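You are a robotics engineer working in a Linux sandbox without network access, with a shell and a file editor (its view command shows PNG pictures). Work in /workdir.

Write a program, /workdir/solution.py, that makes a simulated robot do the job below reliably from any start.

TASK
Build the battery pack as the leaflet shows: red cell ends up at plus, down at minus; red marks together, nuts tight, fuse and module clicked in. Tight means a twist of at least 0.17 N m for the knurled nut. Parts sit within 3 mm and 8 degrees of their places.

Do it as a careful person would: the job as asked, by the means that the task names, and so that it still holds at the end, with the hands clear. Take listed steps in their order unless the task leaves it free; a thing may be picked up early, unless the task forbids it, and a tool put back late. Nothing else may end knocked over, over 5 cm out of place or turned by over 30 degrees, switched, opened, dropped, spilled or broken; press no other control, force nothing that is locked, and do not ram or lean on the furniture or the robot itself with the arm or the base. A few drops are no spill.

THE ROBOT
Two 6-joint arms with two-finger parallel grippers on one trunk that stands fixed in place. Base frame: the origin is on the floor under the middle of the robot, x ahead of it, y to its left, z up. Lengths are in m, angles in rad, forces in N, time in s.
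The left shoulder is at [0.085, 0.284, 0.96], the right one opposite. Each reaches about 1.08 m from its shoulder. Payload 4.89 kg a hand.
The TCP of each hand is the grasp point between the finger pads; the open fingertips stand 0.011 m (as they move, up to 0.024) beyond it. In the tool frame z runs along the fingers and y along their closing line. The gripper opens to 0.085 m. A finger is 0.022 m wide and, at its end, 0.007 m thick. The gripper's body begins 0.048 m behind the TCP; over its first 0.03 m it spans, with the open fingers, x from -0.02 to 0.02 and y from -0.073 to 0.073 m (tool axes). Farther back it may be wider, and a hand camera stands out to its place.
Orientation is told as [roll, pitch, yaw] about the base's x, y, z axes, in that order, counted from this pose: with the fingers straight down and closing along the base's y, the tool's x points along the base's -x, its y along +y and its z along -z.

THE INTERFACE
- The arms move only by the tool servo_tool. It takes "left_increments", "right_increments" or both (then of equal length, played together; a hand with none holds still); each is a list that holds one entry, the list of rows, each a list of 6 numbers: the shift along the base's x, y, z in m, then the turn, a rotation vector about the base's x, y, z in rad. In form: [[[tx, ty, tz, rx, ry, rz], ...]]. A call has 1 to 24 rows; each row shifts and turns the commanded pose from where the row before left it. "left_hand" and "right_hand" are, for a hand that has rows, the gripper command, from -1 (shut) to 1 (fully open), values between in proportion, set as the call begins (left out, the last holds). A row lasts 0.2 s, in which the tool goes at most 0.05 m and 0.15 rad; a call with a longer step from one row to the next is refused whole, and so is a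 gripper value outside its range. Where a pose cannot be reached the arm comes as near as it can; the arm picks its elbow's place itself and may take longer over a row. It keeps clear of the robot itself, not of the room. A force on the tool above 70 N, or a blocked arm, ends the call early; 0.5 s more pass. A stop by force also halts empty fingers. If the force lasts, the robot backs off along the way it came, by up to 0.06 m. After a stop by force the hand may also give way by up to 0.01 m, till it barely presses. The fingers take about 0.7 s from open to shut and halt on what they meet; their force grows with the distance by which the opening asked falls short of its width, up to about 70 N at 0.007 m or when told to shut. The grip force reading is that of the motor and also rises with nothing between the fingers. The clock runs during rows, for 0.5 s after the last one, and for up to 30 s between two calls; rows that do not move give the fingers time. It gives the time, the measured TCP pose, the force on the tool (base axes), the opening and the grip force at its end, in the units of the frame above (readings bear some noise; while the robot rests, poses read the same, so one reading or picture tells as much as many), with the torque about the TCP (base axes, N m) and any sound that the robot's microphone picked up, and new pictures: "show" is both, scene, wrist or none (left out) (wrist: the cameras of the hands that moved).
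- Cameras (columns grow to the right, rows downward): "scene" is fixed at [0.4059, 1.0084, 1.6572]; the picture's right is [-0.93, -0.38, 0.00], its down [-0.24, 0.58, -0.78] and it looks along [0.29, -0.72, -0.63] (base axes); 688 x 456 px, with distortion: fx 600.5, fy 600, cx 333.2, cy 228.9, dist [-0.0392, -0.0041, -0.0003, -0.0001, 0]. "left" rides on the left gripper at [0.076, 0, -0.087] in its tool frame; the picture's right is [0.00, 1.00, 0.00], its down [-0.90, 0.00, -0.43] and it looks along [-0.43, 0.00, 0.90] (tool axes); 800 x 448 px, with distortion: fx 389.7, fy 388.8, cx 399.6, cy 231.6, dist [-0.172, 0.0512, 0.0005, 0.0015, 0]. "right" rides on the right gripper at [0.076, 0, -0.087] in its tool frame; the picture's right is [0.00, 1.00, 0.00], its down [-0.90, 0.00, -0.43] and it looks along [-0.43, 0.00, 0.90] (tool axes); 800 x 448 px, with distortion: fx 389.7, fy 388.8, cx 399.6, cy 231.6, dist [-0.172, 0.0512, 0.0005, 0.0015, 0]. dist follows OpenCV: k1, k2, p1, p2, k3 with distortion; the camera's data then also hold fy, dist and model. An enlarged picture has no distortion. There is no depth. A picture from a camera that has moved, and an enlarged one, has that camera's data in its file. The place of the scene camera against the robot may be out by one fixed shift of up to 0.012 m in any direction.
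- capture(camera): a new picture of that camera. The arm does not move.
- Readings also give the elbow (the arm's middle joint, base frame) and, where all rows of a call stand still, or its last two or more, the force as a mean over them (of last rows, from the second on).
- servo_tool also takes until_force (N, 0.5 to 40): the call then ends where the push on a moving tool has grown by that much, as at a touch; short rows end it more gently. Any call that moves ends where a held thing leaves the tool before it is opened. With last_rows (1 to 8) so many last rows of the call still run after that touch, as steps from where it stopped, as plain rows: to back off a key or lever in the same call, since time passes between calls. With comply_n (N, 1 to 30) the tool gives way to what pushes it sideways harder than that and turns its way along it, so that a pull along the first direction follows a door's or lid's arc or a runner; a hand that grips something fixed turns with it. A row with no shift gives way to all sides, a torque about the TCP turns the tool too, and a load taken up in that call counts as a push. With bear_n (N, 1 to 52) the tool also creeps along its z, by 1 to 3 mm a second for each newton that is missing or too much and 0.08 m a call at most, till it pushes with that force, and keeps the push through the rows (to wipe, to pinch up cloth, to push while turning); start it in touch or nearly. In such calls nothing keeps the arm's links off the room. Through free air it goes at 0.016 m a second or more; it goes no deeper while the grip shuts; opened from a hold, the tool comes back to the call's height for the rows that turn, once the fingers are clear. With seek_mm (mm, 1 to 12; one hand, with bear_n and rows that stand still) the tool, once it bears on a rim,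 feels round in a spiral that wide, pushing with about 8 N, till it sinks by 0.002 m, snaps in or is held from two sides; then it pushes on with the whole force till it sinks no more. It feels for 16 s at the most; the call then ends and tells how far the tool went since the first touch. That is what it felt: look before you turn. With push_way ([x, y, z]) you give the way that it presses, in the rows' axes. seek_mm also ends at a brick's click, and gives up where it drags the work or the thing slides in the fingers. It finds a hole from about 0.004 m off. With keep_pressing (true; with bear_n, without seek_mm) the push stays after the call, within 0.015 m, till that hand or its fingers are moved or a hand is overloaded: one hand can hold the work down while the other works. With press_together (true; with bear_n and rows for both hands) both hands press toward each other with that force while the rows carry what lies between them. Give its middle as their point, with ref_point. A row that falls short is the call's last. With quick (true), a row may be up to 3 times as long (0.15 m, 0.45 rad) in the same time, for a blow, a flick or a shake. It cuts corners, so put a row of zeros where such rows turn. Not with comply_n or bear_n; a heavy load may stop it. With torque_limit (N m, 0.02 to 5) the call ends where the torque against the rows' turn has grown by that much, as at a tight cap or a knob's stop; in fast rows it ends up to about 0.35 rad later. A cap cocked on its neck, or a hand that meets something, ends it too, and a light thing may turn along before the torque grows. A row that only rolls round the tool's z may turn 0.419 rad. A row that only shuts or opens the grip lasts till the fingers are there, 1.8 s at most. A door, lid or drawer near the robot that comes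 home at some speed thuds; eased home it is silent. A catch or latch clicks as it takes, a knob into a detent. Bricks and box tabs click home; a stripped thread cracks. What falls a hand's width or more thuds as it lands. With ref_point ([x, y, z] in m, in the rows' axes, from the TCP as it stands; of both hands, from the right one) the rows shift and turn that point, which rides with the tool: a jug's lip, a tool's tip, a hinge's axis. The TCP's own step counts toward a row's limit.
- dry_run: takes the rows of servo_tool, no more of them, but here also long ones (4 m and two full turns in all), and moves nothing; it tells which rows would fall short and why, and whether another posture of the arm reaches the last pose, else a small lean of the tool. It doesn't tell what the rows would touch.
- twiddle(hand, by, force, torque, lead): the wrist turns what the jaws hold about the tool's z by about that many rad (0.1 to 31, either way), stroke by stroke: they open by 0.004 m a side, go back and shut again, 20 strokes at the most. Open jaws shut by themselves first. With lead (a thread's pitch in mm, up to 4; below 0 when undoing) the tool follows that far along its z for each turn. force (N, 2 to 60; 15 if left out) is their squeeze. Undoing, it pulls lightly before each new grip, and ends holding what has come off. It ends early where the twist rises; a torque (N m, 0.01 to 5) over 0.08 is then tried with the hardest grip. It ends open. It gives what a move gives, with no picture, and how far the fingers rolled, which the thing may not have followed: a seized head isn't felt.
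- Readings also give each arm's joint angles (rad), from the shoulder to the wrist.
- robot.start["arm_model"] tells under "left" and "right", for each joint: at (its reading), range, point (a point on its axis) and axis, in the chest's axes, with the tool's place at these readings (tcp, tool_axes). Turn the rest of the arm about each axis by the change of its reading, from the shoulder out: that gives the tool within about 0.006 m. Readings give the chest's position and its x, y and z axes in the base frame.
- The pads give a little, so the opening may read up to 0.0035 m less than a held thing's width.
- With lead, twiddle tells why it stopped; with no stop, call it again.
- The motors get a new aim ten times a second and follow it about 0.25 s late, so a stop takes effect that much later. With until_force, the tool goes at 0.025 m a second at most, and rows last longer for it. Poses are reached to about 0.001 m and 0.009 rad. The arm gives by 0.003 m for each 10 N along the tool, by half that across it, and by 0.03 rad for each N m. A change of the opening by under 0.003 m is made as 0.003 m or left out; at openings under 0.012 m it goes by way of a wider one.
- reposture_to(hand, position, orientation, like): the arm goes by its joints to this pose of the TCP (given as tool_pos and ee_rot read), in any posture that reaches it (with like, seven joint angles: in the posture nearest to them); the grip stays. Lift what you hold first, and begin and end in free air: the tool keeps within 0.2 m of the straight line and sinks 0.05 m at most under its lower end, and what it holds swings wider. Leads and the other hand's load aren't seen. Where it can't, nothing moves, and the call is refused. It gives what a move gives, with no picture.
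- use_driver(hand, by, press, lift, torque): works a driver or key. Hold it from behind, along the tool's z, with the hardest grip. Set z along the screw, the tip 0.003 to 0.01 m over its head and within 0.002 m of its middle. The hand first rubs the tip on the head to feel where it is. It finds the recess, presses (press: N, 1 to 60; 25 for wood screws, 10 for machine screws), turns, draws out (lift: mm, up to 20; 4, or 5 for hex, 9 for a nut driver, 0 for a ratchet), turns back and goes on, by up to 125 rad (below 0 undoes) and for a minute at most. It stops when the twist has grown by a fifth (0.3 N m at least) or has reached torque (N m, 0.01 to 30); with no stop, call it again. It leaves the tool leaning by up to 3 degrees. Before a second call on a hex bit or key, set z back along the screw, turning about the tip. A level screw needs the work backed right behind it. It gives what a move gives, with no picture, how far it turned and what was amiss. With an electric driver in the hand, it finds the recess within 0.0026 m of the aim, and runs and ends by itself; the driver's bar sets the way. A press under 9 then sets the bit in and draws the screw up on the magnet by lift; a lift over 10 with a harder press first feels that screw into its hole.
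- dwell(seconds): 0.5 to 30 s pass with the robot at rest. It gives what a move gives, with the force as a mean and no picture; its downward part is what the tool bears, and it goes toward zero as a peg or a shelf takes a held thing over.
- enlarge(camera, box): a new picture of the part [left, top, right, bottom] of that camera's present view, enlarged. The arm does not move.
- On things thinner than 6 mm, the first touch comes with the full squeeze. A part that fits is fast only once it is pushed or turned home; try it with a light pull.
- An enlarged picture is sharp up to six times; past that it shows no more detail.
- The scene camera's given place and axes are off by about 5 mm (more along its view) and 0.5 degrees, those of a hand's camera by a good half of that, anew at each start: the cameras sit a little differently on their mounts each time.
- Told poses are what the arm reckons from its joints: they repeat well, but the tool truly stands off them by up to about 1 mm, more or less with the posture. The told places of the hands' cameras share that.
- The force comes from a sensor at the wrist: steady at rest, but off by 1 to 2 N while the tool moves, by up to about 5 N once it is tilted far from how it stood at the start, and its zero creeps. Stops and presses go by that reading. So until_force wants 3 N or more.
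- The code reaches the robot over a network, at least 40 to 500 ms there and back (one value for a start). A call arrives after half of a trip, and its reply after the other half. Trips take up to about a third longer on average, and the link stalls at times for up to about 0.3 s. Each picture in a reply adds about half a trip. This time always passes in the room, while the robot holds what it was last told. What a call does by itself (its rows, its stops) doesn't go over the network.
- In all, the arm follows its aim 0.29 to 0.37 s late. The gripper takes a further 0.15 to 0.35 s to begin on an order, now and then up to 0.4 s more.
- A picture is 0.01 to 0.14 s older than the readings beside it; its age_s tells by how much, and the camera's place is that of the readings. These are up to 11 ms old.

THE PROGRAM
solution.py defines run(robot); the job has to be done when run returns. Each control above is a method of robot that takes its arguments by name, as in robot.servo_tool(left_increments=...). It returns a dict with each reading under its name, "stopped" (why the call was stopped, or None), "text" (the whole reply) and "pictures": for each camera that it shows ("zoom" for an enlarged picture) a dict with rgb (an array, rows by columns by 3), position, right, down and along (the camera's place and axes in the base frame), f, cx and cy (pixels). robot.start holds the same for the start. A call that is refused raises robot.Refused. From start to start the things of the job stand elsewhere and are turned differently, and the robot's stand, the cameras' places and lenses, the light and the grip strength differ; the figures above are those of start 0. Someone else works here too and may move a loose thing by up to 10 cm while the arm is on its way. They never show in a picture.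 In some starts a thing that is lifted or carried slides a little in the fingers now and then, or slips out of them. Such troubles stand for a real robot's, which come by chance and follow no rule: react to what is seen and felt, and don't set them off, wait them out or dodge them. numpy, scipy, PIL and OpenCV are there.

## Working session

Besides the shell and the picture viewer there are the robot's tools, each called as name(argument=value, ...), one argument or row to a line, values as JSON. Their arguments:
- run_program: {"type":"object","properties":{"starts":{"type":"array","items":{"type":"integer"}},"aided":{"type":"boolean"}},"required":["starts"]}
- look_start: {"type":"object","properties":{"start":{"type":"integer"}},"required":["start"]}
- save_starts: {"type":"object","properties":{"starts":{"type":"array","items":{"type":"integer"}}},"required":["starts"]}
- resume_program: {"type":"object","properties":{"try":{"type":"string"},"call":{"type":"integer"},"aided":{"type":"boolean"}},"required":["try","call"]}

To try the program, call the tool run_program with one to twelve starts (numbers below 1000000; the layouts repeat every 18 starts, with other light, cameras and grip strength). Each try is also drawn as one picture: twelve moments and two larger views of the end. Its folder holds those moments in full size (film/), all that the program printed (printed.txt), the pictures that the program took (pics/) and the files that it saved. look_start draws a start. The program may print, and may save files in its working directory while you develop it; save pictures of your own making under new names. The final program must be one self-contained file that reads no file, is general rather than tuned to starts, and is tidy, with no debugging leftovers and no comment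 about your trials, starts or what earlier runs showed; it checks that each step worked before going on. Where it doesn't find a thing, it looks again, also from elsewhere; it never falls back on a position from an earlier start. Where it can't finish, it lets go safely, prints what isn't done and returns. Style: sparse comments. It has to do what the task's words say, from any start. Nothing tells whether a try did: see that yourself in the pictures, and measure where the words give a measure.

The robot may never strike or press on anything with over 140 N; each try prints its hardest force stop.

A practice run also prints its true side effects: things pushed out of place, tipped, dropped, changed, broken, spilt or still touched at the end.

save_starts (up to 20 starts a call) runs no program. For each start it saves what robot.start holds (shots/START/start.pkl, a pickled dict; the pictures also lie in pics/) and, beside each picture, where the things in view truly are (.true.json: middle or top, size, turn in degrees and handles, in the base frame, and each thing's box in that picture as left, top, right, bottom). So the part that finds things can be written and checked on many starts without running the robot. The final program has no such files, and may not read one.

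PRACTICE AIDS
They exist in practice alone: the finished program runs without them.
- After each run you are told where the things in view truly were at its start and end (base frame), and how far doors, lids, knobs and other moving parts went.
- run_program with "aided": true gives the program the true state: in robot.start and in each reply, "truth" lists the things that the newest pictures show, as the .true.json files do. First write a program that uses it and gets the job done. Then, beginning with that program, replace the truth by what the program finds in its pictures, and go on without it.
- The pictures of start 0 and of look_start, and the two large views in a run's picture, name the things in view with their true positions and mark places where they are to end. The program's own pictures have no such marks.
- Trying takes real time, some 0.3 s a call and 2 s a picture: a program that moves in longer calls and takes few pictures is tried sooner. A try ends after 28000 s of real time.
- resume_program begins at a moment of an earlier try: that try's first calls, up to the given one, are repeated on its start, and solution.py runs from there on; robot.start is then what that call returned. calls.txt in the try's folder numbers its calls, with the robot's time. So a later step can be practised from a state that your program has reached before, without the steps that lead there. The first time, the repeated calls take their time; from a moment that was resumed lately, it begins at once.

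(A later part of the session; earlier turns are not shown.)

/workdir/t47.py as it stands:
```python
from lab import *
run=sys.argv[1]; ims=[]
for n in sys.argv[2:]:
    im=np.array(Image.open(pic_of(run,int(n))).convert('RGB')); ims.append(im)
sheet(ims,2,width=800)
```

run_program(
  starts=[161,129,126,133,134],
)

```text
start 161: the program ran to its end; ended at 2870 s after 1139 calls; force stops 0; side effects: none; picture: runs/048_start161/film.png
truly, at the start (base frame, m): battery cell middle [0.657, 0.288, 0.785], turned -55.0 degrees; battery cell middle [0.65, 0.185, 0.785], turned -90.0 degrees; battery cell middle [0.623, 0.074, 0.785], turned -111.0 degrees; battery cell middle [0.648, 0.032, 0.785], turned 0.0 degrees; battery cell middle [0.704, 0.282, 0.785], turned -15.0 degrees; battery cell middle [0.723, 0.16, 0.785], turned 95.0 degrees; battery cell middle [0.729, 0.112, 0.785], turned -45.0 degrees; battery cell middle [0.734, 0.035, 0.785], turned 123.0 degrees; nylon sleeve middle [0.61, 0.203, 0.763], turned 140.0 degrees; side guard middle [0.861, -0.245, 0.788], turned -90.0 degrees; nylon sleeve middle [0.826, 0.059, 0.763], turned -125.0 degrees; side guard middle [0.861, -0.375, 0.788], turned -90.0 degrees; cell spacer middle [0.784, -0.354, 0.767], turned 86.0 degrees; contact plate middle [0.668, -0.31, 0.768], turned -90.0 degrees; knurled nut middle [0.797, 0.311, 0.751], turned 171.0 degrees; knurled nut middle [0.608, 0.268, 0.756], turned 165.0 degrees
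truly, at the end (base frame, m): battery cell middle [0.757, -0.119, 0.796], turned -24.0 degrees; battery cell middle [0.8, -0.119, 0.791], turned 48.0 degrees; battery cell middle [0.757, -0.041, 0.796], turned 34.0 degrees; nylon sleeve middle [0.78, -0.012, 0.795], turned 155.0 degrees; side guard middle [0.74, -0.08, 0.797], turned -90.0 degrees; cell spacer middle [0.781, -0.08, 0.818], turned 89.0 degrees; contact plate middle [0.783, -0.08, 0.838], turned -91.0 degrees; knurled nut middle [0.651, -0.38, 0.762], turned 60.0 degrees; knurled nut middle [0.784, -0.012, 0.839], turned -11.0 degrees; blade fuse middle [0.626, -0.157, 0.755], turned -118.0 degrees; balance module middle [0.684, -0.094, 0.756], turned -160.0 degrees
While putting in the cell at x 22, y -39: the right arm was stopped: stopped in row 3 (right hand): the held thing left the tool; the commanded pose is now the measured one.
While putting in the nut at y 68: the left arm was stopped: stopped in row 16 (left hand): the held thing left the tool; the commanded pose is now the measured one.
While putting in the nut at y -68: the nut does not bite and is to be turned over.
While putting in the nut at y -68: the fingers missed the nut.
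While putting in the nut at y -68: the fingers met something on the way to the nut.
While putting in the nut at y -68: the fingers met something on the way to the nut.
While putting in the nut at y -68: the fingers met something on the way to the nut.
While putting in the nut at y -68: the fingers met something on the way to the nut.
While putting in the nut at y -68: the fingers met something on the way to the nut.
While putting in the nut at y -68: the fingers met something on the way to the nut.
While putting in the nut at y -68: the fingers met something on the way to the nut.
While putting in the nut at y -68: the fingers met something on the way to the nut.
Gave up putting in the nut at y -68.
Not done: nut at y -68; fuse; module.

start 129: the program ran to its end; ended at 1664 s after 729 calls; force stops 0; side effects: none; picture: runs/048_start129/film.png
truly, at the start (base frame, m): battery cell middle [0.656, 0.376, 0.785], turned 0.0 degrees; battery cell middle [0.7, 0.335, 0.785], turned -90.0 degrees; battery cell middle [0.7, 0.28, 0.785], turned -65.0 degrees; battery cell middle [0.721, 0.242, 0.785], turned 178.0 degrees; battery cell middle [0.771, 0.426, 0.785], turned -10.0 degrees; battery cell middle [0.76, 0.335, 0.785], turned -65.0 degrees; battery cell middle [0.76, 0.28, 0.785], turned -115.0 degrees; battery cell middle [0.759, 0.197, 0.785], turned -74.0 degrees; nylon sleeve middle [0.866, 0.358, 0.763], turned 37.0 degrees; side guard middle [0.911, -0.095, 0.788], turned -90.0 degrees; nylon sleeve middle [0.656, 0.17, 0.763], turned -146.0 degrees; side guard middle [0.911, -0.225, 0.788], turned -90.0 degrees; cell spacer middle [0.835, -0.16, 0.768], turned -90.0 degrees; contact plate middle [0.715, -0.128, 0.768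], turned 99.0 degrees; knurled nut middle [0.882, 0.47, 0.751], turned 177.0 degrees; knurled nut middle [0.706, 0.156, 0.756], turned -162.0 degrees
truly, at the end (base frame, m): battery cell middle [0.852, 0.031, 0.789], turned 163.0 degrees; battery cell middle [0.808, 0.031, 0.789], turned -100.0 degrees; nylon sleeve middle [0.829, 0.002, 0.791], turned 49.0 degrees; side guard middle [0.79, 0.071, 0.789], turned -90.0 degrees; side guard middle [0.87, 0.07, 0.789], turned -90.0 degrees; cell spacer middle [0.829, 0.07, 0.814], turned -90.0 degrees; contact plate middle [0.829, 0.07, 0.834], turned -90.0 degrees; knurled nut middle [0.829, 0.002, 0.835], turned 53.0 degrees; knurled nut middle [0.83, 0.138, 0.835], turned 165.0 degrees; blade fuse middle [0.829, 0.091, 0.849], turned 90.0 degrees; balance module middle [0.829, 0.051, 0.854], turned 90.0 degrees
While putting in the nut at y -68: the right arm was stopped: stopped in row 2 (right hand): the held thing left the tool; the commanded pose is now the measured one.
The battery pack is built.

start 126: the program ran to its end; ended at 1657 s after 697 calls; force stops 0; side effects: none; picture: runs/048_start126/film.png
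truly, at the start (base frame, m): battery cell middle [0.7, 0.34, 0.785], turned -115.0 degrees; battery cell middle [0.7, 0.285, 0.785], turned -90.0 degrees; battery cell middle [0.677, 0.211, 0.785], turned 82.0 degrees; battery cell middle [0.738, 0.097, 0.785], turned -156.0 degrees; battery cell middle [0.778, 0.365, 0.785], turned 163.0 degrees; battery cell middle [0.76, 0.285, 0.785], turned -65.0 degrees; battery cell middle [0.76, 0.23, 0.785], turned -115.0 degrees; battery cell middle [0.76, 0.175, 0.785], turned -90.0 degrees; nylon sleeve middle [0.712, 0.409, 0.753], turned 157.0 degrees; side guard middle [0.911, -0.145, 0.788], turned -90.0 degrees; nylon sleeve middle [0.754, -0.013, 0.763], turned 175.0 degrees; side guard middle [0.911, -0.275, 0.788], turned -90.0 degrees; cell spacer middle [0.819, -0.269, 0.766], turned -92.0 degrees; contact plate middle [0.718, -0.21, 0.768], turned -90.0 degrees; knurled nut middle [0.648, 0.089, 0.752], turned 131.0 degrees; knurled nut middle [0.847, 0.207, 0.756], turned -17.0 degrees
truly, at the end (base frame, m): battery cell middle [0.808, -0.019, 0.789], turned 68.0 degrees; nylon sleeve middle [0.831, 0.088, 0.791], turned 141.0 degrees; side guard middle [0.79, 0.02, 0.789], turned -90.0 degrees; nylon sleeve middle [0.83, -0.047, 0.791], turned 160.0 degrees; cell spacer middle [0.83, 0.02, 0.814], turned 90.0 degrees; contact plate middle [0.83, 0.02, 0.834], turned -90.0 degrees; knurled nut middle [0.83, -0.047, 0.835], turned 78.0 degrees; knurled nut middle [0.831, 0.089, 0.835], turned -78.0 degrees; blade fuse middle [0.83, 0.042, 0.849], turned 91.0 degrees; balance module middle [0.83, 0.002, 0.854], turned 90.0 degrees
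While putting in the module: the right arm was stopped: stopped in row 14 (right hand): the held thing left the tool; the commanded pose is now the measured one.
The battery pack is built.

start 133: the program ran to its end; ended at 1293 s after 636 calls; force stops 0; side effects: none; picture: runs/048_start133/film.png
truly, at the start (base frame, m): battery cell middle [0.722, 0.435, 0.75], turned -2.0 degrees; battery cell middle [0.7, 0.285, 0.785], turned -90.0 degrees; battery cell middle [0.664, 0.263, 0.785], turned -4.0 degrees; battery cell middle [0.658, 0.161, 0.785], turned -166.0 degrees; battery cell middle [0.76, 0.34, 0.785], turned -90.0 degrees; battery cell middle [0.76, 0.285, 0.785], turned -65.0 degrees; battery cell middle [0.76, 0.23, 0.785], turned -115.0 degrees; battery cell middle [0.76, 0.175, 0.785], turned -90.0 degrees; nylon sleeve middle [0.842, 0.364, 0.763], turned 110.0 degrees; side guard middle [0.911, -0.145, 0.788], turned -90.0 degrees; nylon sleeve middle [0.717, 0.245, 0.763], turned 161.0 degrees; side guard middle [0.911, -0.275, 0.788], turned -90.0 degrees; cell spacer middle [0.835, -0.21, 0.768], turned -90.0 degrees; contact plate middle [0.718, -0.21, 0.768], turned -90.0 degrees; knurled nut middle [0.657, 0.389, 0.756], turned -154.0 degrees; knurled nut middle [0.664, 0.021, 0.756], turned 83.0 degrees
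truly, at the end (base frame, m): battery cell middle [0.807, -0.019, 0.789], turned 150.0 degrees; nylon sleeve middle [0.829, 0.089, 0.791], turned 109.0 degrees; side guard middle [0.79, 0.02, 0.789], turned -90.0 degrees; nylon sleeve middle [0.829, -0.048, 0.791], turned 167.0 degrees; cell spacer middle [0.83, 0.02, 0.814], turned -90.0 degrees; contact plate middle [0.829, 0.02, 0.834], turned -90.0 degrees; knurled nut middle [0.83, 0.088, 0.835], turned 104.0 degrees; knurled nut middle [0.83, -0.048, 0.835], turned -14.0 degrees; blade fuse middle [0.829, 0.041, 0.848], turned 90.0 degrees; balance module middle [0.829, 0.001, 0.854], turned 90.0 degrees
The battery pack is built.

start 134: the program ran to its end; ended at 1408 s after 648 calls; force stops 0; side effects: none; picture: runs/048_start134/film.png
truly, at the start (base frame, m): battery cell middle [0.624, 0.319, 0.785], turned -131.0 degrees; battery cell middle [0.65, 0.235, 0.785], turned -90.0 degrees; battery cell middle [0.657, 0.152, 0.785], turned -90.0 degrees; battery cell middle [0.674, 0.082, 0.785], turned 6.0 degrees; battery cell middle [0.735, 0.28, 0.785], turned -123.0 degrees; battery cell middle [0.71, 0.235, 0.785], turned -65.0 degrees; battery cell middle [0.742, 0.175, 0.785], turned 118.0 degrees; battery cell middle [0.735, 0.112, 0.785], turned 139.0 degrees; nylon sleeve middle [0.684, 0.338, 0.763], turned 141.0 degrees; side guard middle [0.861, -0.195, 0.788], turned -90.0 degrees; nylon sleeve middle [0.79, 0.158, 0.757], turned -153.0 degrees; side guard middle [0.861, -0.325, 0.788], turned -90.0 degrees; cell spacer middle [0.785, -0.26, 0.768], turned -90.0 degrees; contact plate middle [0.668, -0.26, 0.768], turned -90.0 degrees; knurled nut middle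 [0.627, 0.065, 0.756], turned -137.0 degrees; knurled nut middle [0.677, -0.01, 0.756], turned -67.0 degrees
truly, at the end (base frame, m): battery cell middle [0.759, -0.069, 0.789], turned -79.0 degrees; battery cell middle [0.803, -0.068, 0.789], turned 38.0 degrees; nylon sleeve middle [0.781, 0.038, 0.791], turned 139.0 degrees; nylon sleeve middle [0.78, -0.097, 0.791], turned -164.0 degrees; side guard middle [0.74, -0.03, 0.789], turned 90.0 degrees; cell spacer middle [0.78, -0.03, 0.814], turned 90.0 degrees; contact plate middle [0.78, -0.029, 0.834], turned -90.0 degrees; knurled nut middle [0.781, 0.038, 0.835], turned 145.0 degrees; knurled nut middle [0.78, -0.098, 0.835], turned -111.0 degrees; blade fuse middle [0.78, -0.008, 0.849], turned 90.0 degrees; balance module middle [0.78, -0.048, 0.854], turned 90.0 degrees
The battery pack is built.
```

```bash
cd /workdir; awk '/CHECKPOINT contact plate/{f=1} f' runs/048_start161/notes.txt | grep -v -E "spot|twist|survey|regard|again" | head -120 | cut -c1-150
```

```text
[463 1110s] CHECKPOINT contact plate
[463 1110s] plan nut at y 68 0.6077,0.2682,0.7562/0/0 0.22 ((left 0 37 0.00) (left 0 29 0.00)) False
[465 1114s] confirm nut 0.83 [-0.3 -0.  -0.  -0.6 -2.8  0.2]
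[468 1123s] closed 22.10 26.2 [-0.2  0.4  0.8]
[471 1133s] SOUND {'heard': 'thud'}
[471 1133s] FOLLOW 18 [  3.2 -43.   16.9  -1.   -0.  331.8] [ 33.2  86.7  95.8 182.7 157.3 241.7] [ 38.   93.1  79.7 172.9 157.2 279.8] [-0.5  0.4  0.
[471 1133s] TROUBLE putting in the nut at y 68 the left arm was stopped: stopped in row 16 (left hand): the held thing left the tool; the commanded po
[474 1137s] board [0.8 0.1 0.  0.  0.  1.4]
[474 1137s] pack 1.00 [ 0.8  0.1 -0.  -0.  -0.   0.6]
[474 1137s] seated 0.07 [ 0.   0.  -1.2  0.   0.   0. ]
[476 1143s] board [1.2 0.2 0.  0.  0.  2.1]
[476 1143s] pack 0.98 [ 1.2  0.2  0.  -0.  -0.   0.9]
[476 1143s] seated 0.14 [0.  0.  6.4 0.  0.1 0. ]
[478 1149s] board [0.7 0.  0.  0.  0.  1.9]
[478 1149s] pack 0.99 [0.7 0.  0.  0.  0.  0.9]
[478 1149s] seated 0.07 [-0.  -0.   3.3  0.2 -0.2 -0. ]
[481 1158s] board [1.  0.5 0.  0.  0.  2.5]
[481 1158s] pack 0.98 [ 1.1  0.5 -0.2 -0.  -0.   0.9]
[481 1158s] seated 0.10 [ 0.   0.   9.6 -0.3  0.5  0. ]
[506 1217s] close nut 0.58 0.6099,0.0630,0.7655/90/-106
[510 1228s] close nut 0.63 0.7983,0.3126,0.7555/90/-103
[510 1228s] plan nut at y 68 0.6099,0.0630,0.7655/90/-106 9.35 ((right 30 37 0.00) (right 30 37 0.00)) 0.6502,-0.3800,0.7560/0/0
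[512 1243s] confirm nut 0.64 [ -1.   -2.2  -0.    1.4  -0.6 -48.2]
[515 1251s] closed 22.80 30.6 [ 1.1 -2.  -1.2]
[520 1264s] set down [ 0.4 -0.4  0.6 -3.6  2.7 -1.4]
[523 1268s] confirm nut 0.64 [ 0.  -0.  -0.   1.3 -0.5 -0.4]
[523 1268s] plan nut at y 68 0.6506,-0.3805,0.7566/0/0 0.20 ((right 0 37 0.00) (right 0 29 0.00)) False
[525 1271s] confirm nut 0.60 [-0.  -0.1  0.   0.4 -2.5 -0.2]
[527 1277s] touched [ 0.1 -0.   2.5  2.5  1.8 -3. ] [-0.4 -0.4 -0.3]
[528 1278s] eased [ 0.1  0.2  5.   2.5  1.8 -3. ] [-0.1  0.2 -0.4]
[529 1281s] closed 22.30 24.9 [-0.2  0.4 -0.5]
[533 1290s] pack 0.98 [ 1.  -0.3 -0.   0.   0.   0.5]
[538 1300s] pack 0.94 [ 1.1 -0.2  0.   0.1  0.   0.5]
[541 1306s] aligned [-0.2  0.2 -0.1 -2.   5.   0.4]
[542 1307s] sunk 5.30 [-0.1 -0.1  6.2  2.  -5.  -0.4] [-0.1  0.7  2. ] [-0.9  0.2 -0.1]
[546 1321s] first stroke [ 1.5  1.  25. ] [-4.4  4.8  1.7] [ 90. 140.   0.] 22.30
[552 1337s] stroke [-0.4  1.1 -0.6] [ 0.5  2.9 -0.3] [-30. -20. -10.] -10.00 22.80 21.0 -0.05 None
[558 1353s] stroke [-0.7  0.4 -0.8] [0.1 4.7 0. ] [30. 20.  0.] -30.00 22.80 16.6 -0.20 None
[566 1372s] stroke [-0.2  0.8 -1. ] [0.1 3.5 0. ] [-70.   0.   0.] -10.00 22.10 21.3 -0.54 None
[571 1386s] stroke [-0.1  0.8 -0.7] [0.1 3.1 0.2] [-70.  50. -10.] -20.00 22.80 21.3 -0.33 None
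[579 1405s] stroke [-0.1  0.7 -0.5] [-0.2  2.9 -0.3] [40.  0. 10.] -10.00 22.80 16.5 -0.23 None
[585 1420s] stroke [-0.7 -0.2 -0. ] [ 0.5  0.  -0.2] [   0.  130. -120.] -10.00 22.30 19.8 226.36 stopped in row 14 (right hand): the torque grew by t
[593 1432s] released 0.00
[595 1434s] pack 0.95 [ 0.3 -0.3 -0.1  0.   0.  -2.2]
[595 1434s] seated 0.52 [ 0.   0.  -0.6 -0.6  0.4 -0. ]
[595 1434s] CHECKPOINT nut at y 68
[595 1434s] plan nut at y -68 0.7983,0.3126,0.7555/90/-103 21.34 ((left 90 37 1.10) (left 90 37 0.00)) 0.7497,0.2701,0.7615/90/180
[597 1443s] confirm nut 0.39 [-0.8  0.4  0.   0.7 -0.  -0.1]
[600 1451s] closed 22.30 27.6 [-0.4 -0.1  1.9]
[605 1462s] set down [ 0.1 -0.  -0.2  0.1 -4.1 -4.4]
[608 1466s] confirm nut 0.64 [ 0.1 -0.1  0.   0.1  3.2 -5.6]
[608 1466s] plan nut at y -68 0.7501,0.2700,0.7615/90/179 9.84 ((left 45 37 0.00) (left 45 37 0.00)) 0.6899,0.0201,0.7560/0/0
[610 1475s] confirm nut 0.72 [-0.3 -0.3 -0.1 -0.2 -1.9 -0.4]
[613 1482s] closed 22.10 28.7 [-0.1  1.1  0.8]
[619 1501s] set down [ 0.2 -0.3  2.  -3.   1.3 -0.5]
[622 1505s] confirm nut 0.77 [ 0.1  0.2 -0.  -0.6  0.4 -0.7]
[622 1505s] plan nut at y -68 0.6902,0.0199,0.7580/0/0 0.53 ((right 0 37 0.00) (right 0 29 5.60)) False
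[625 1514s] confirm nut 0.80 [-1.1 -0.3  0.   0.5 -2.3  0.4]
[628 1522s] closed 22.80 33.8 [ 0.6  0.4 -0.5]
[632 1531s] pack 0.98 [ 0.6 -1.  -0.1 -0.1 -0.  -2.8]
[637 1541s] pack 0.94 [ 0.5 -0.9 -0.2 -0.2 -0.  -4.4]
[640 1547s] aligned [-0.3 -0.2 -0.4  5.1  1.1  2. ]
[641 1549s] sunk 5.30 [ 0.7  0.2  7.6 -5.5 -4.1 -2. ] [ 1.3 -0.1  4.8] [-0.5  0.3  0. ]
[645 1563s] first stroke [ 1.8  1.5 20.6] [-2.   0.3  1. ] [ 10. 160.   0.] 22.80
[652 1579s] stroke [-0.5 -0.1 -0.1] [-0.2  0.6 -0.3] [ 20. 110. -10.] -10.00 22.30 20.6 0.28 None
[658 1594s] stroke [ 0.   0.4 -0.3] [ 0.2  0.2 -0.4] [ 10.  70. -20.] -10.00 22.80 21.6 -0.20 None
[665 1612s] stroke [-0.2  0.6  0.4] [ 0.2  1.2 -0.4] [ 30.  80. -10.] -10.00 22.80 21.0 -0.21 None
[671 1627s] stroke [-0.5  0.4  0.1] [ 1.1  0.3 -0.5] [110. 110.   0.] -10.00 22.30 20.8 -0.13 None
[676 1641s] stroke [-0.1  0.4 -0.3] [ 1.   3.  -0.6] [ 40.  90. -20.] 0.00 22.80 19.8 -0.31 None
[685 1666s] stroke [ 0.1  0.6 -0.2] [ 0.8  0.4 -0.6] [ 30. 130. -20.] -10.00 22.80 20.7 0.26 None
[691 1686s] stroke [-0.1  0.4  0.1] [ 0.4  2.7 -0.1] [ 90.  70. -20.] 0.00 22.30 20.9 -0.21 None
[700 1710s] stroke [-0.3  0.4 -0.6] [ 0.9 -0.8 -0.5] [150. 130. -10.] 0.00 22.80 16.7 0.21 None
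[706 1730s] stroke [0.  0.2 0. ] [-0.1  2.5 -0.1] [130. 120. -30.] -10.00 22.80 16.7 -0.25 None
[707 1732s] closed 22.80 33.7 [ 0.4  2.7 -0.4]
[708 1735s] TROUBLE putting in the nut at y -68 the nut does not bite and is to be turned over
[715 1751s] board [ 1.1 -0.8  0.   0.   0.   0.5]
[715 1751s] pack 0.99 [ 1.1 -0.8 -0.  -0.  -0.   0.2]
[715 1751s] seated 0.14 [-0.  -0.   3.9  0.  -0.1 -0. ]
[717 1757s] board [ 0.8 -0.7  0.   0.   0.  -0.8]
[717 1757s] pack 1.00 [ 0.8 -0.7 -0.  -0.  -0.  -0.4]
[717 1757s] seated 0.06 [-0.   0.   6.2 -0.6 -0.3  0. ]
[720 1768s] board [ 0.9 -0.8  0.   0.   0.  -0.3]
[720 1768s] pack 0.98 [ 0.9 -0.8 -0.1 -0.  -0.  -0.1]
[720 1768s] seated 0.12 [-0.   0.  -1.3 -0.3 -0.1  0. ]
[722 1775s] board [ 1.1 -0.6  0.   0.   0.   1.2]
[722 1775s] pack 0.99 [ 1.2 -0.6  0.  -0.  -0.   0.4]
[722 1775s] seated 0.08 [ 0.   0.   5.3 -0.1  0.  -0. ]
[744 1812s] plan nut at y -68 0.6509,-0.2414,0.7562/180/0 19.07 ((right 45 37 0.00) (right 45 37 0.00)) 0.6502,-0.3800,0.7615/90/150
[746 1826s] confirm nut 0.77 [ 0.3  0.3  0.  -1.  -1.1  0. ]
[749 1833s] closed 15.20 0.1 [ 0.1 -3.1 -0.5]
[749 1833s] TROUBLE putting in the nut at y -68 the fingers missed the nut
[753 1841s] board [0. 0. 0. 0. 0. 0.]
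[753 1841s] pack 0.31 [ 2.8 -0.3  0.   0.   0.  -0.2]
[753 1841s] seated 0.10 [ 0.  -0.  11.6 -0.   0.   0. ]
[755 1846s] board [0. 0. 0. 0. 0. 0.]
[755 1846s] pack 0.32 [ 2.7 -1.3  0.  -0.   0.  -0.4]
[755 1846s] seated 0.16 [-0.   0.   1.9  0.1 -0.1 -0. ]
[758 1856s] board [  2.4   0.3   0.    0.    0.  -13.1]
[758 1856s] pack 0.38 [ 2.4 -0.1 -0.   0.   0.  -0.7]
[758 1856s] seated 0.10 [ 0.   0.   7.2 -0.1  0.   0. ]
[760 1864s] board [0. 0. 0. 0. 0. 0.]
[760 1864s] pack 0.33 [ 3.4 -1.8  0.  -0.   0.  -0.1]
[760 1864s] seated 0.19 [-0.   0.  -1.4  0.1  0.1  0. ]
[782 1901s] plan nut at y -68 0.7202,-0.2183,0.7563/180/0 19.07 ((right 45 37 0.00) (right 45 37 0.00)) 0.6502,-0.3800,0.7615/90/150
[784 1915s] confirm nut 0.72 [-0.7 -0.1  0.1  1.   2.1  0.1]
[787 1924s] closed 22.30 25.3 [ 0.1 -3.3 -1. ]
[792 1936s] set down [ 0.4  0.5 -0.8  2.5  0.3 -0. ]
[795 1940s] confirm nut 0.74 [ 0.1 -0.  -0.   1.6  2.7  2.3]
[795 1940s] plan nut at y -68 0.6507,-0.3795,0.7615/90/150 9.77 ((right 45 37 0.00) (right 45 37 0.00)) 0.6502,-0.3800,0.7560/0/0
[797 1950s] confirm nut 0.77 [ 0.5  0.2  0.1 -1.3 -2.7 -3.6]
[799 1956s] touched [ 0.1 -0.2  6.4  2.7 -1.9 -5.6] [ 0.5 -3.  -0.3]
[799 1956s] TROUBLE putting in the nut at y -68 the fingers met something on the way to the nut
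[803 1963s] board [0. 0. 0. 0. 0. 0.]
[803 1963s] pack 0.32 [ 3.2 -0.6  0.   0.   0.  -0.1]
[803 1963s] seated 0.14 [-0.  -0.   8.   0.2 -0.3  0. ]
[805 1969s] board [ 2.6  0.   0.   0.   0.  -1.3]
[805 1969s] pack 0.46 [ 2.6  0.1  0.   0.   0.  -0. ]
[805 1969s] seated 0.05 [-0.   0.   3.3 -0.4 -0.1 -0. ]
[808 1980s] board [  2.4  -0.5   0.    0.    0.  -10.5]
[808 1980s] pack 0.48 [ 2.4 -1.   0.  -0.  -0.  -1.2]
```

```bash
cd /workdir && awk '/\[808 /{f=1} f' runs/048_start161/notes.txt | grep -E "plan|touched|confirm|closed" | head -24 | cut -c1-150; sed -n '744,753p;797,800p' runs/048_start161/calls.txt | tr '\n' ';'; python3 t47.py 048_start161 722 736 738 746 753 797
```

```text
[852 2086s] plan nut at y -68 0.6510,-0.3793,0.7616/90/149 9.77 ((right 45 37 0.00) (right 45 37 0.00)) 0.6502,-0.3800,0.7560/0/0
[854 2097s] confirm nut 0.73 [ 0.1 -0.2  0.1 -1.5 -2.5  0.9]
[856 2103s] touched [ 0.4  0.8  6.2  3.3 -0.1 -1.7] [ 0.7 -2.9 -0.1]
[897 2205s] plan nut at y -68 0.6513,-0.3795,0.7615/90/150 9.99 ((right 45 37 0.00) (right 45 37 0.00)) 0.6502,-0.3800,0.7560/0/0
[900 2222s] confirm nut 0.65 [ 0.1 -0.1 -0.  -2.2 -3.6 -0.1]
[902 2228s] touched [ 0.3  0.3  6.7  3.  -1.9  0.2] [ 0.9 -3.1  0.1]
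[942 2327s] plan nut at y -68 0.6521,-0.3789,0.7615/90/151 10.00 ((left 45 37 0.00) (left 45 37 0.00)) 0.6501,-0.2300,0.7560/0/0
[946 2346s] confirm nut 0.76 [-0.4 -0.6  0.  -1.  -2.  -2.1]
[948 2352s] touched [0.8 0.3 6.5 2.3 1.5 0.5] [0.6 1.6 2. ]
[987 2454s] plan nut at y -68 0.6523,-0.3789,0.7615/90/151 10.00 ((left 45 37 0.00) (left 45 37 0.00)) 0.6501,-0.2300,0.7560/0/0
[991 2473s] confirm nut 0.77 [-0.4 -0.7  0.  -0.8 -1.9 -0.9]
[993 2479s] touched [ 0.5  0.   6.6 -0.9  1.9 -3.7] [0.3 2.3 1.8]
[1036 2589s] plan nut at y -68 0.6519,-0.3791,0.7615/90/151 10.00 ((right 45 37 0.00) (right 45 37 0.00)) 0.6502,-0.3800,0.7560/0/0
[1039 2605s] confirm nut 0.71 [-1.2 -1.  -0.  -0.7 -1.4  0.1]
[1041 2611s] touched [ 0.5  0.2  6.7 -4.7 -1.2 -1.5] [ 0.4 -3.3 -0.1]
[1086 2719s] plan nut at y -68 0.6517,-0.3794,0.7615/90/150 10.25 ((left 45 37 0.00) (left 45 37 0.00)) 0.6501,-0.2300,0.7560/0/0
[1090 2739s] confirm nut 0.74 [ 0.2 -0.1  0.  -1.6 -2.9  1.7]
[1092 2745s] touched [-0.3 -0.3  6.3  2.5 -2.7  0.7] [0.3 2.4 1.9]
[1132 2847s] plan nut at y -68 0.6512,-0.3794,0.7615/90/149 10.25 ((right 60 37 0.00) (right 60 37 0.00)) 0.6502,-0.3800,0.7560/0/0
[1134 2858s] confirm nut 0.84 [-0.1 -0.1 -0.  -2.2 -3.9  2.4]
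[1136 2863s] touched [-0.1 -0.   6.6  3.5  2.7  0. ] [-0.4 -2.   0.2]
744 1812.2 s capture;745 1825.6 s servo_tool;746 1825.9 s capture;747 1828.5 s servo_tool;748 1831.7 s servo_tool;749 1833.2 s servo_tool;750 1835.0 s servo_tool;751 1836.9 s servo_tool;752 1840.6 s servo_tool;753 1840.9 s enlarge;797 1950.0 s capture;798 1952.5 s servo_tool;799 1955.8 s servo_tool;800 1957.6 s servo_tool;Traceback (most recent call last):
  File "/workdir/t47.py", line 4, in <module>
    im=np.array(Image.open(pic_of(run,int(n))).convert('RGB')); ims.append(im)
                           ~~~~~~^^^^^^^^^^^^
  File "/workdir/lab.py", line 95, in pic_of
    return fs[calls.index(n)-len(calls)]
              ~~~~~~~~~~~^^^
ValueError: 736 is not in list
```

View /workdir/pics/a.png

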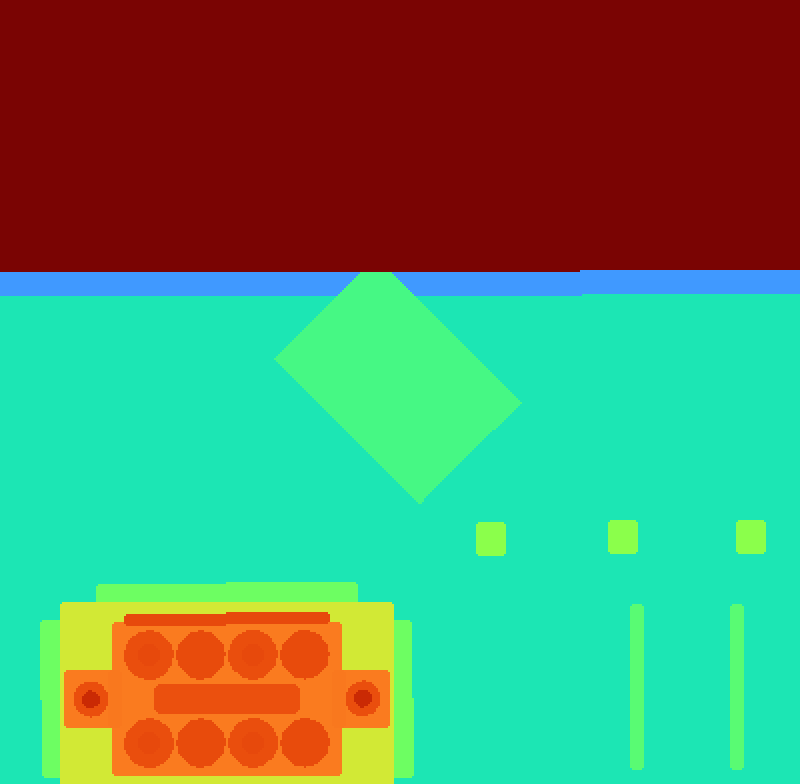

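```bash
cd /workdir && sed -n '723,744p' runs/048_start161/calls.txt | grep -E "capture|enlarge" | cut -d' ' -f1 | tr '\n' ' '; python3 t47.py 048_start161 722 740 746 753 797 946
```

```text
725 727 729 731 733 735 738 740 742 744 
```

View /workdir/pics/a.png

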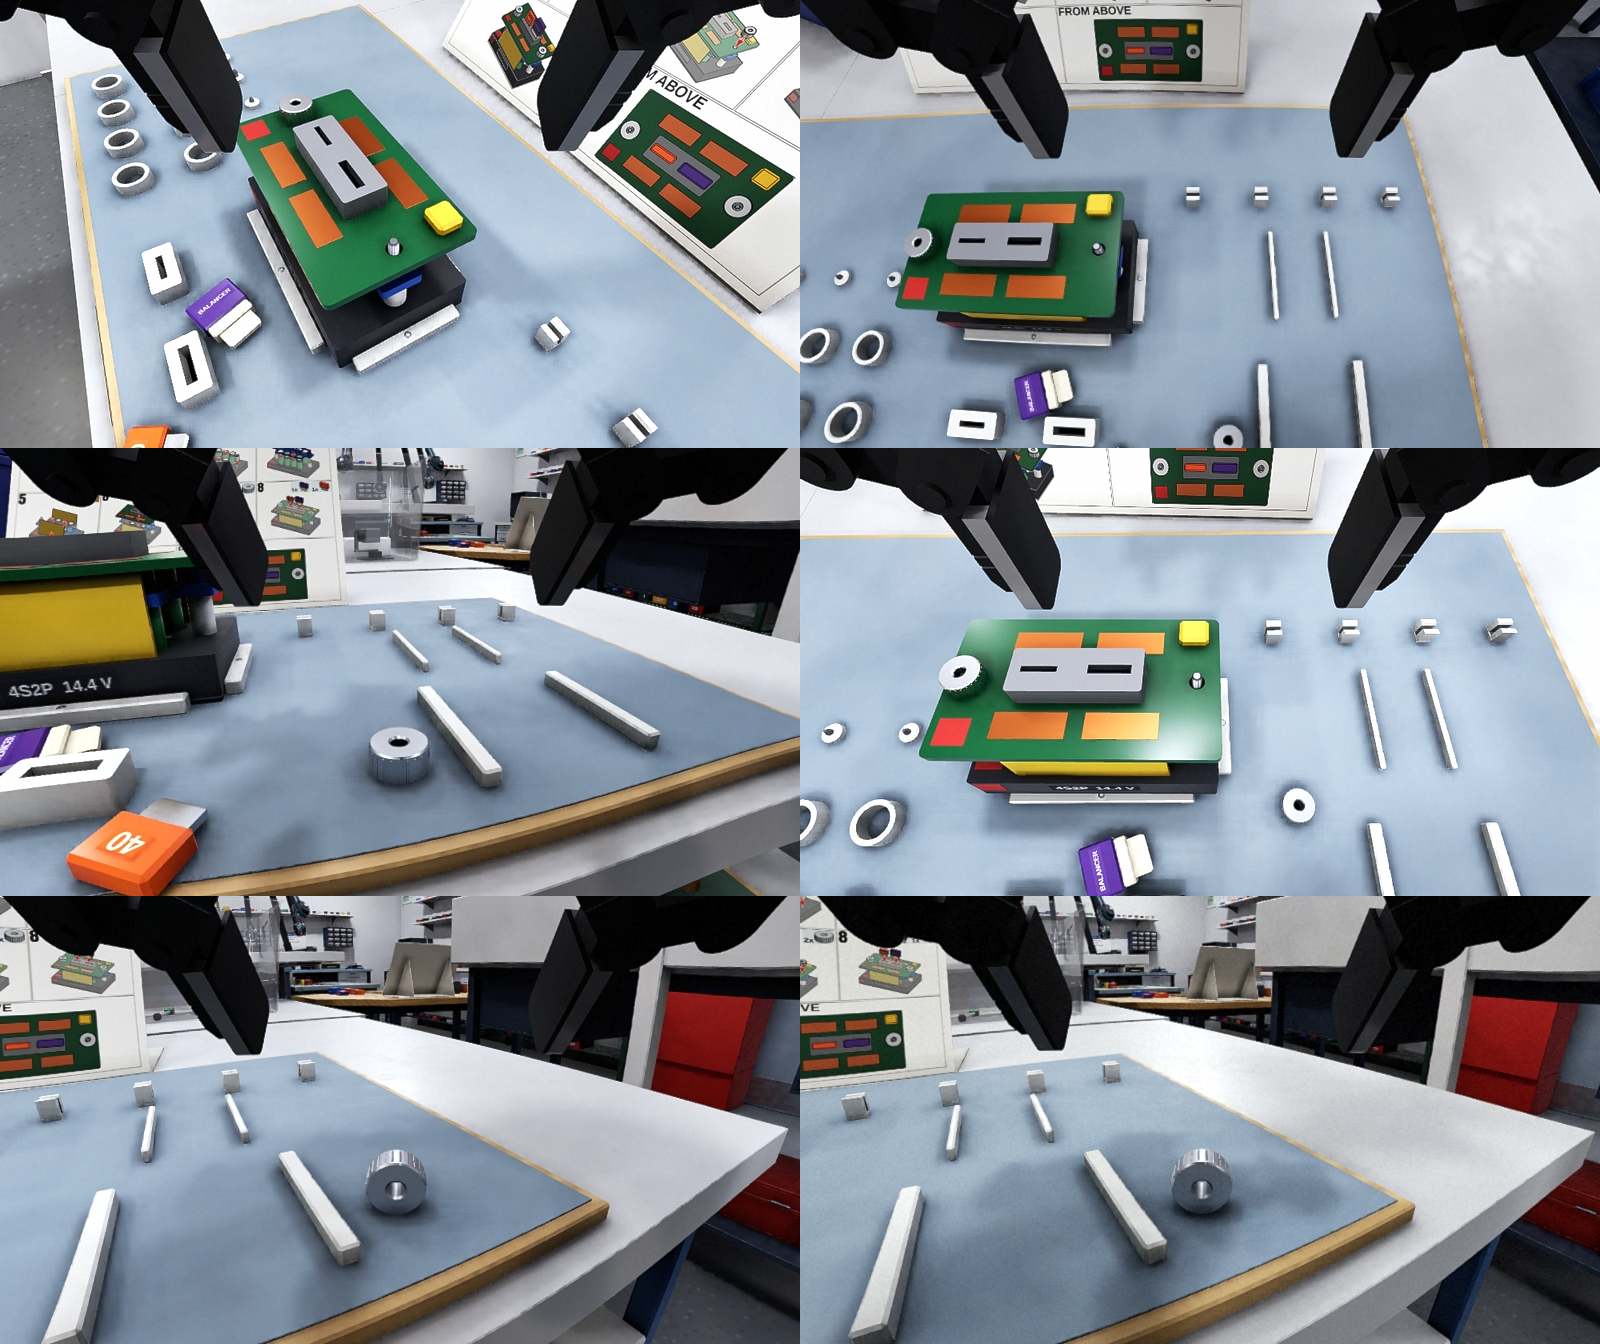

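```bash
cd /workdir && ls && wc -l src/*.py
```

```text
__pycache__
bp.py
build.py
corr1.pkl
data
dev.py
dev.sh
exp1.py
exp2.py
final.py
fits
full.sh
harness.py
kin.py
lab.py
lg.sh
m1.py
m2.py
m3.py
mkdata.py
mont.py
pics
rect.py
runs
sf.py
shots
solution.py
src
src_bak_024
src_bak_030
src_bak_042
src_bak_043
start0
t1.py
t10.py
t11.py
t12.py
t13.py
t14.py
t15.py
t16.py
t17.py
t18.py
t19.py
t2.py
t20.py
t21.py
t22.py
t23.py
t24.py
t25.py
t26.py
t27.py
t28.py
t29.py
t3.py
t30.py
t31.py
t32.py
t33.py
t34.py
t35.py
t36.py
t37.py
t38.py
t39.py
t4.py
t40.py
t41.py
t42.py
t43.py
t44.py
t45.py
t46.py
t47.py
t48.py
t49.py
t5.py
t50.py
t51.py
t52.py
t53.py
t54.py
t55.py
t56.py
t57.py
t58.py
t59.py
t6.py
t7.py
t8.py
t9.py
tsurvey.py
   134 src/10_geometry.py
   173 src/20_parts.py
    99 src/25_holds.py
   180 src/30_vision.py
   377 src/35_find.py
   112 src/38_reach.py
   189 src/40_arm.py
   195 src/45_plan.py
   237 src/50_bench.py
   535 src/60_job.py
  2231 total
```

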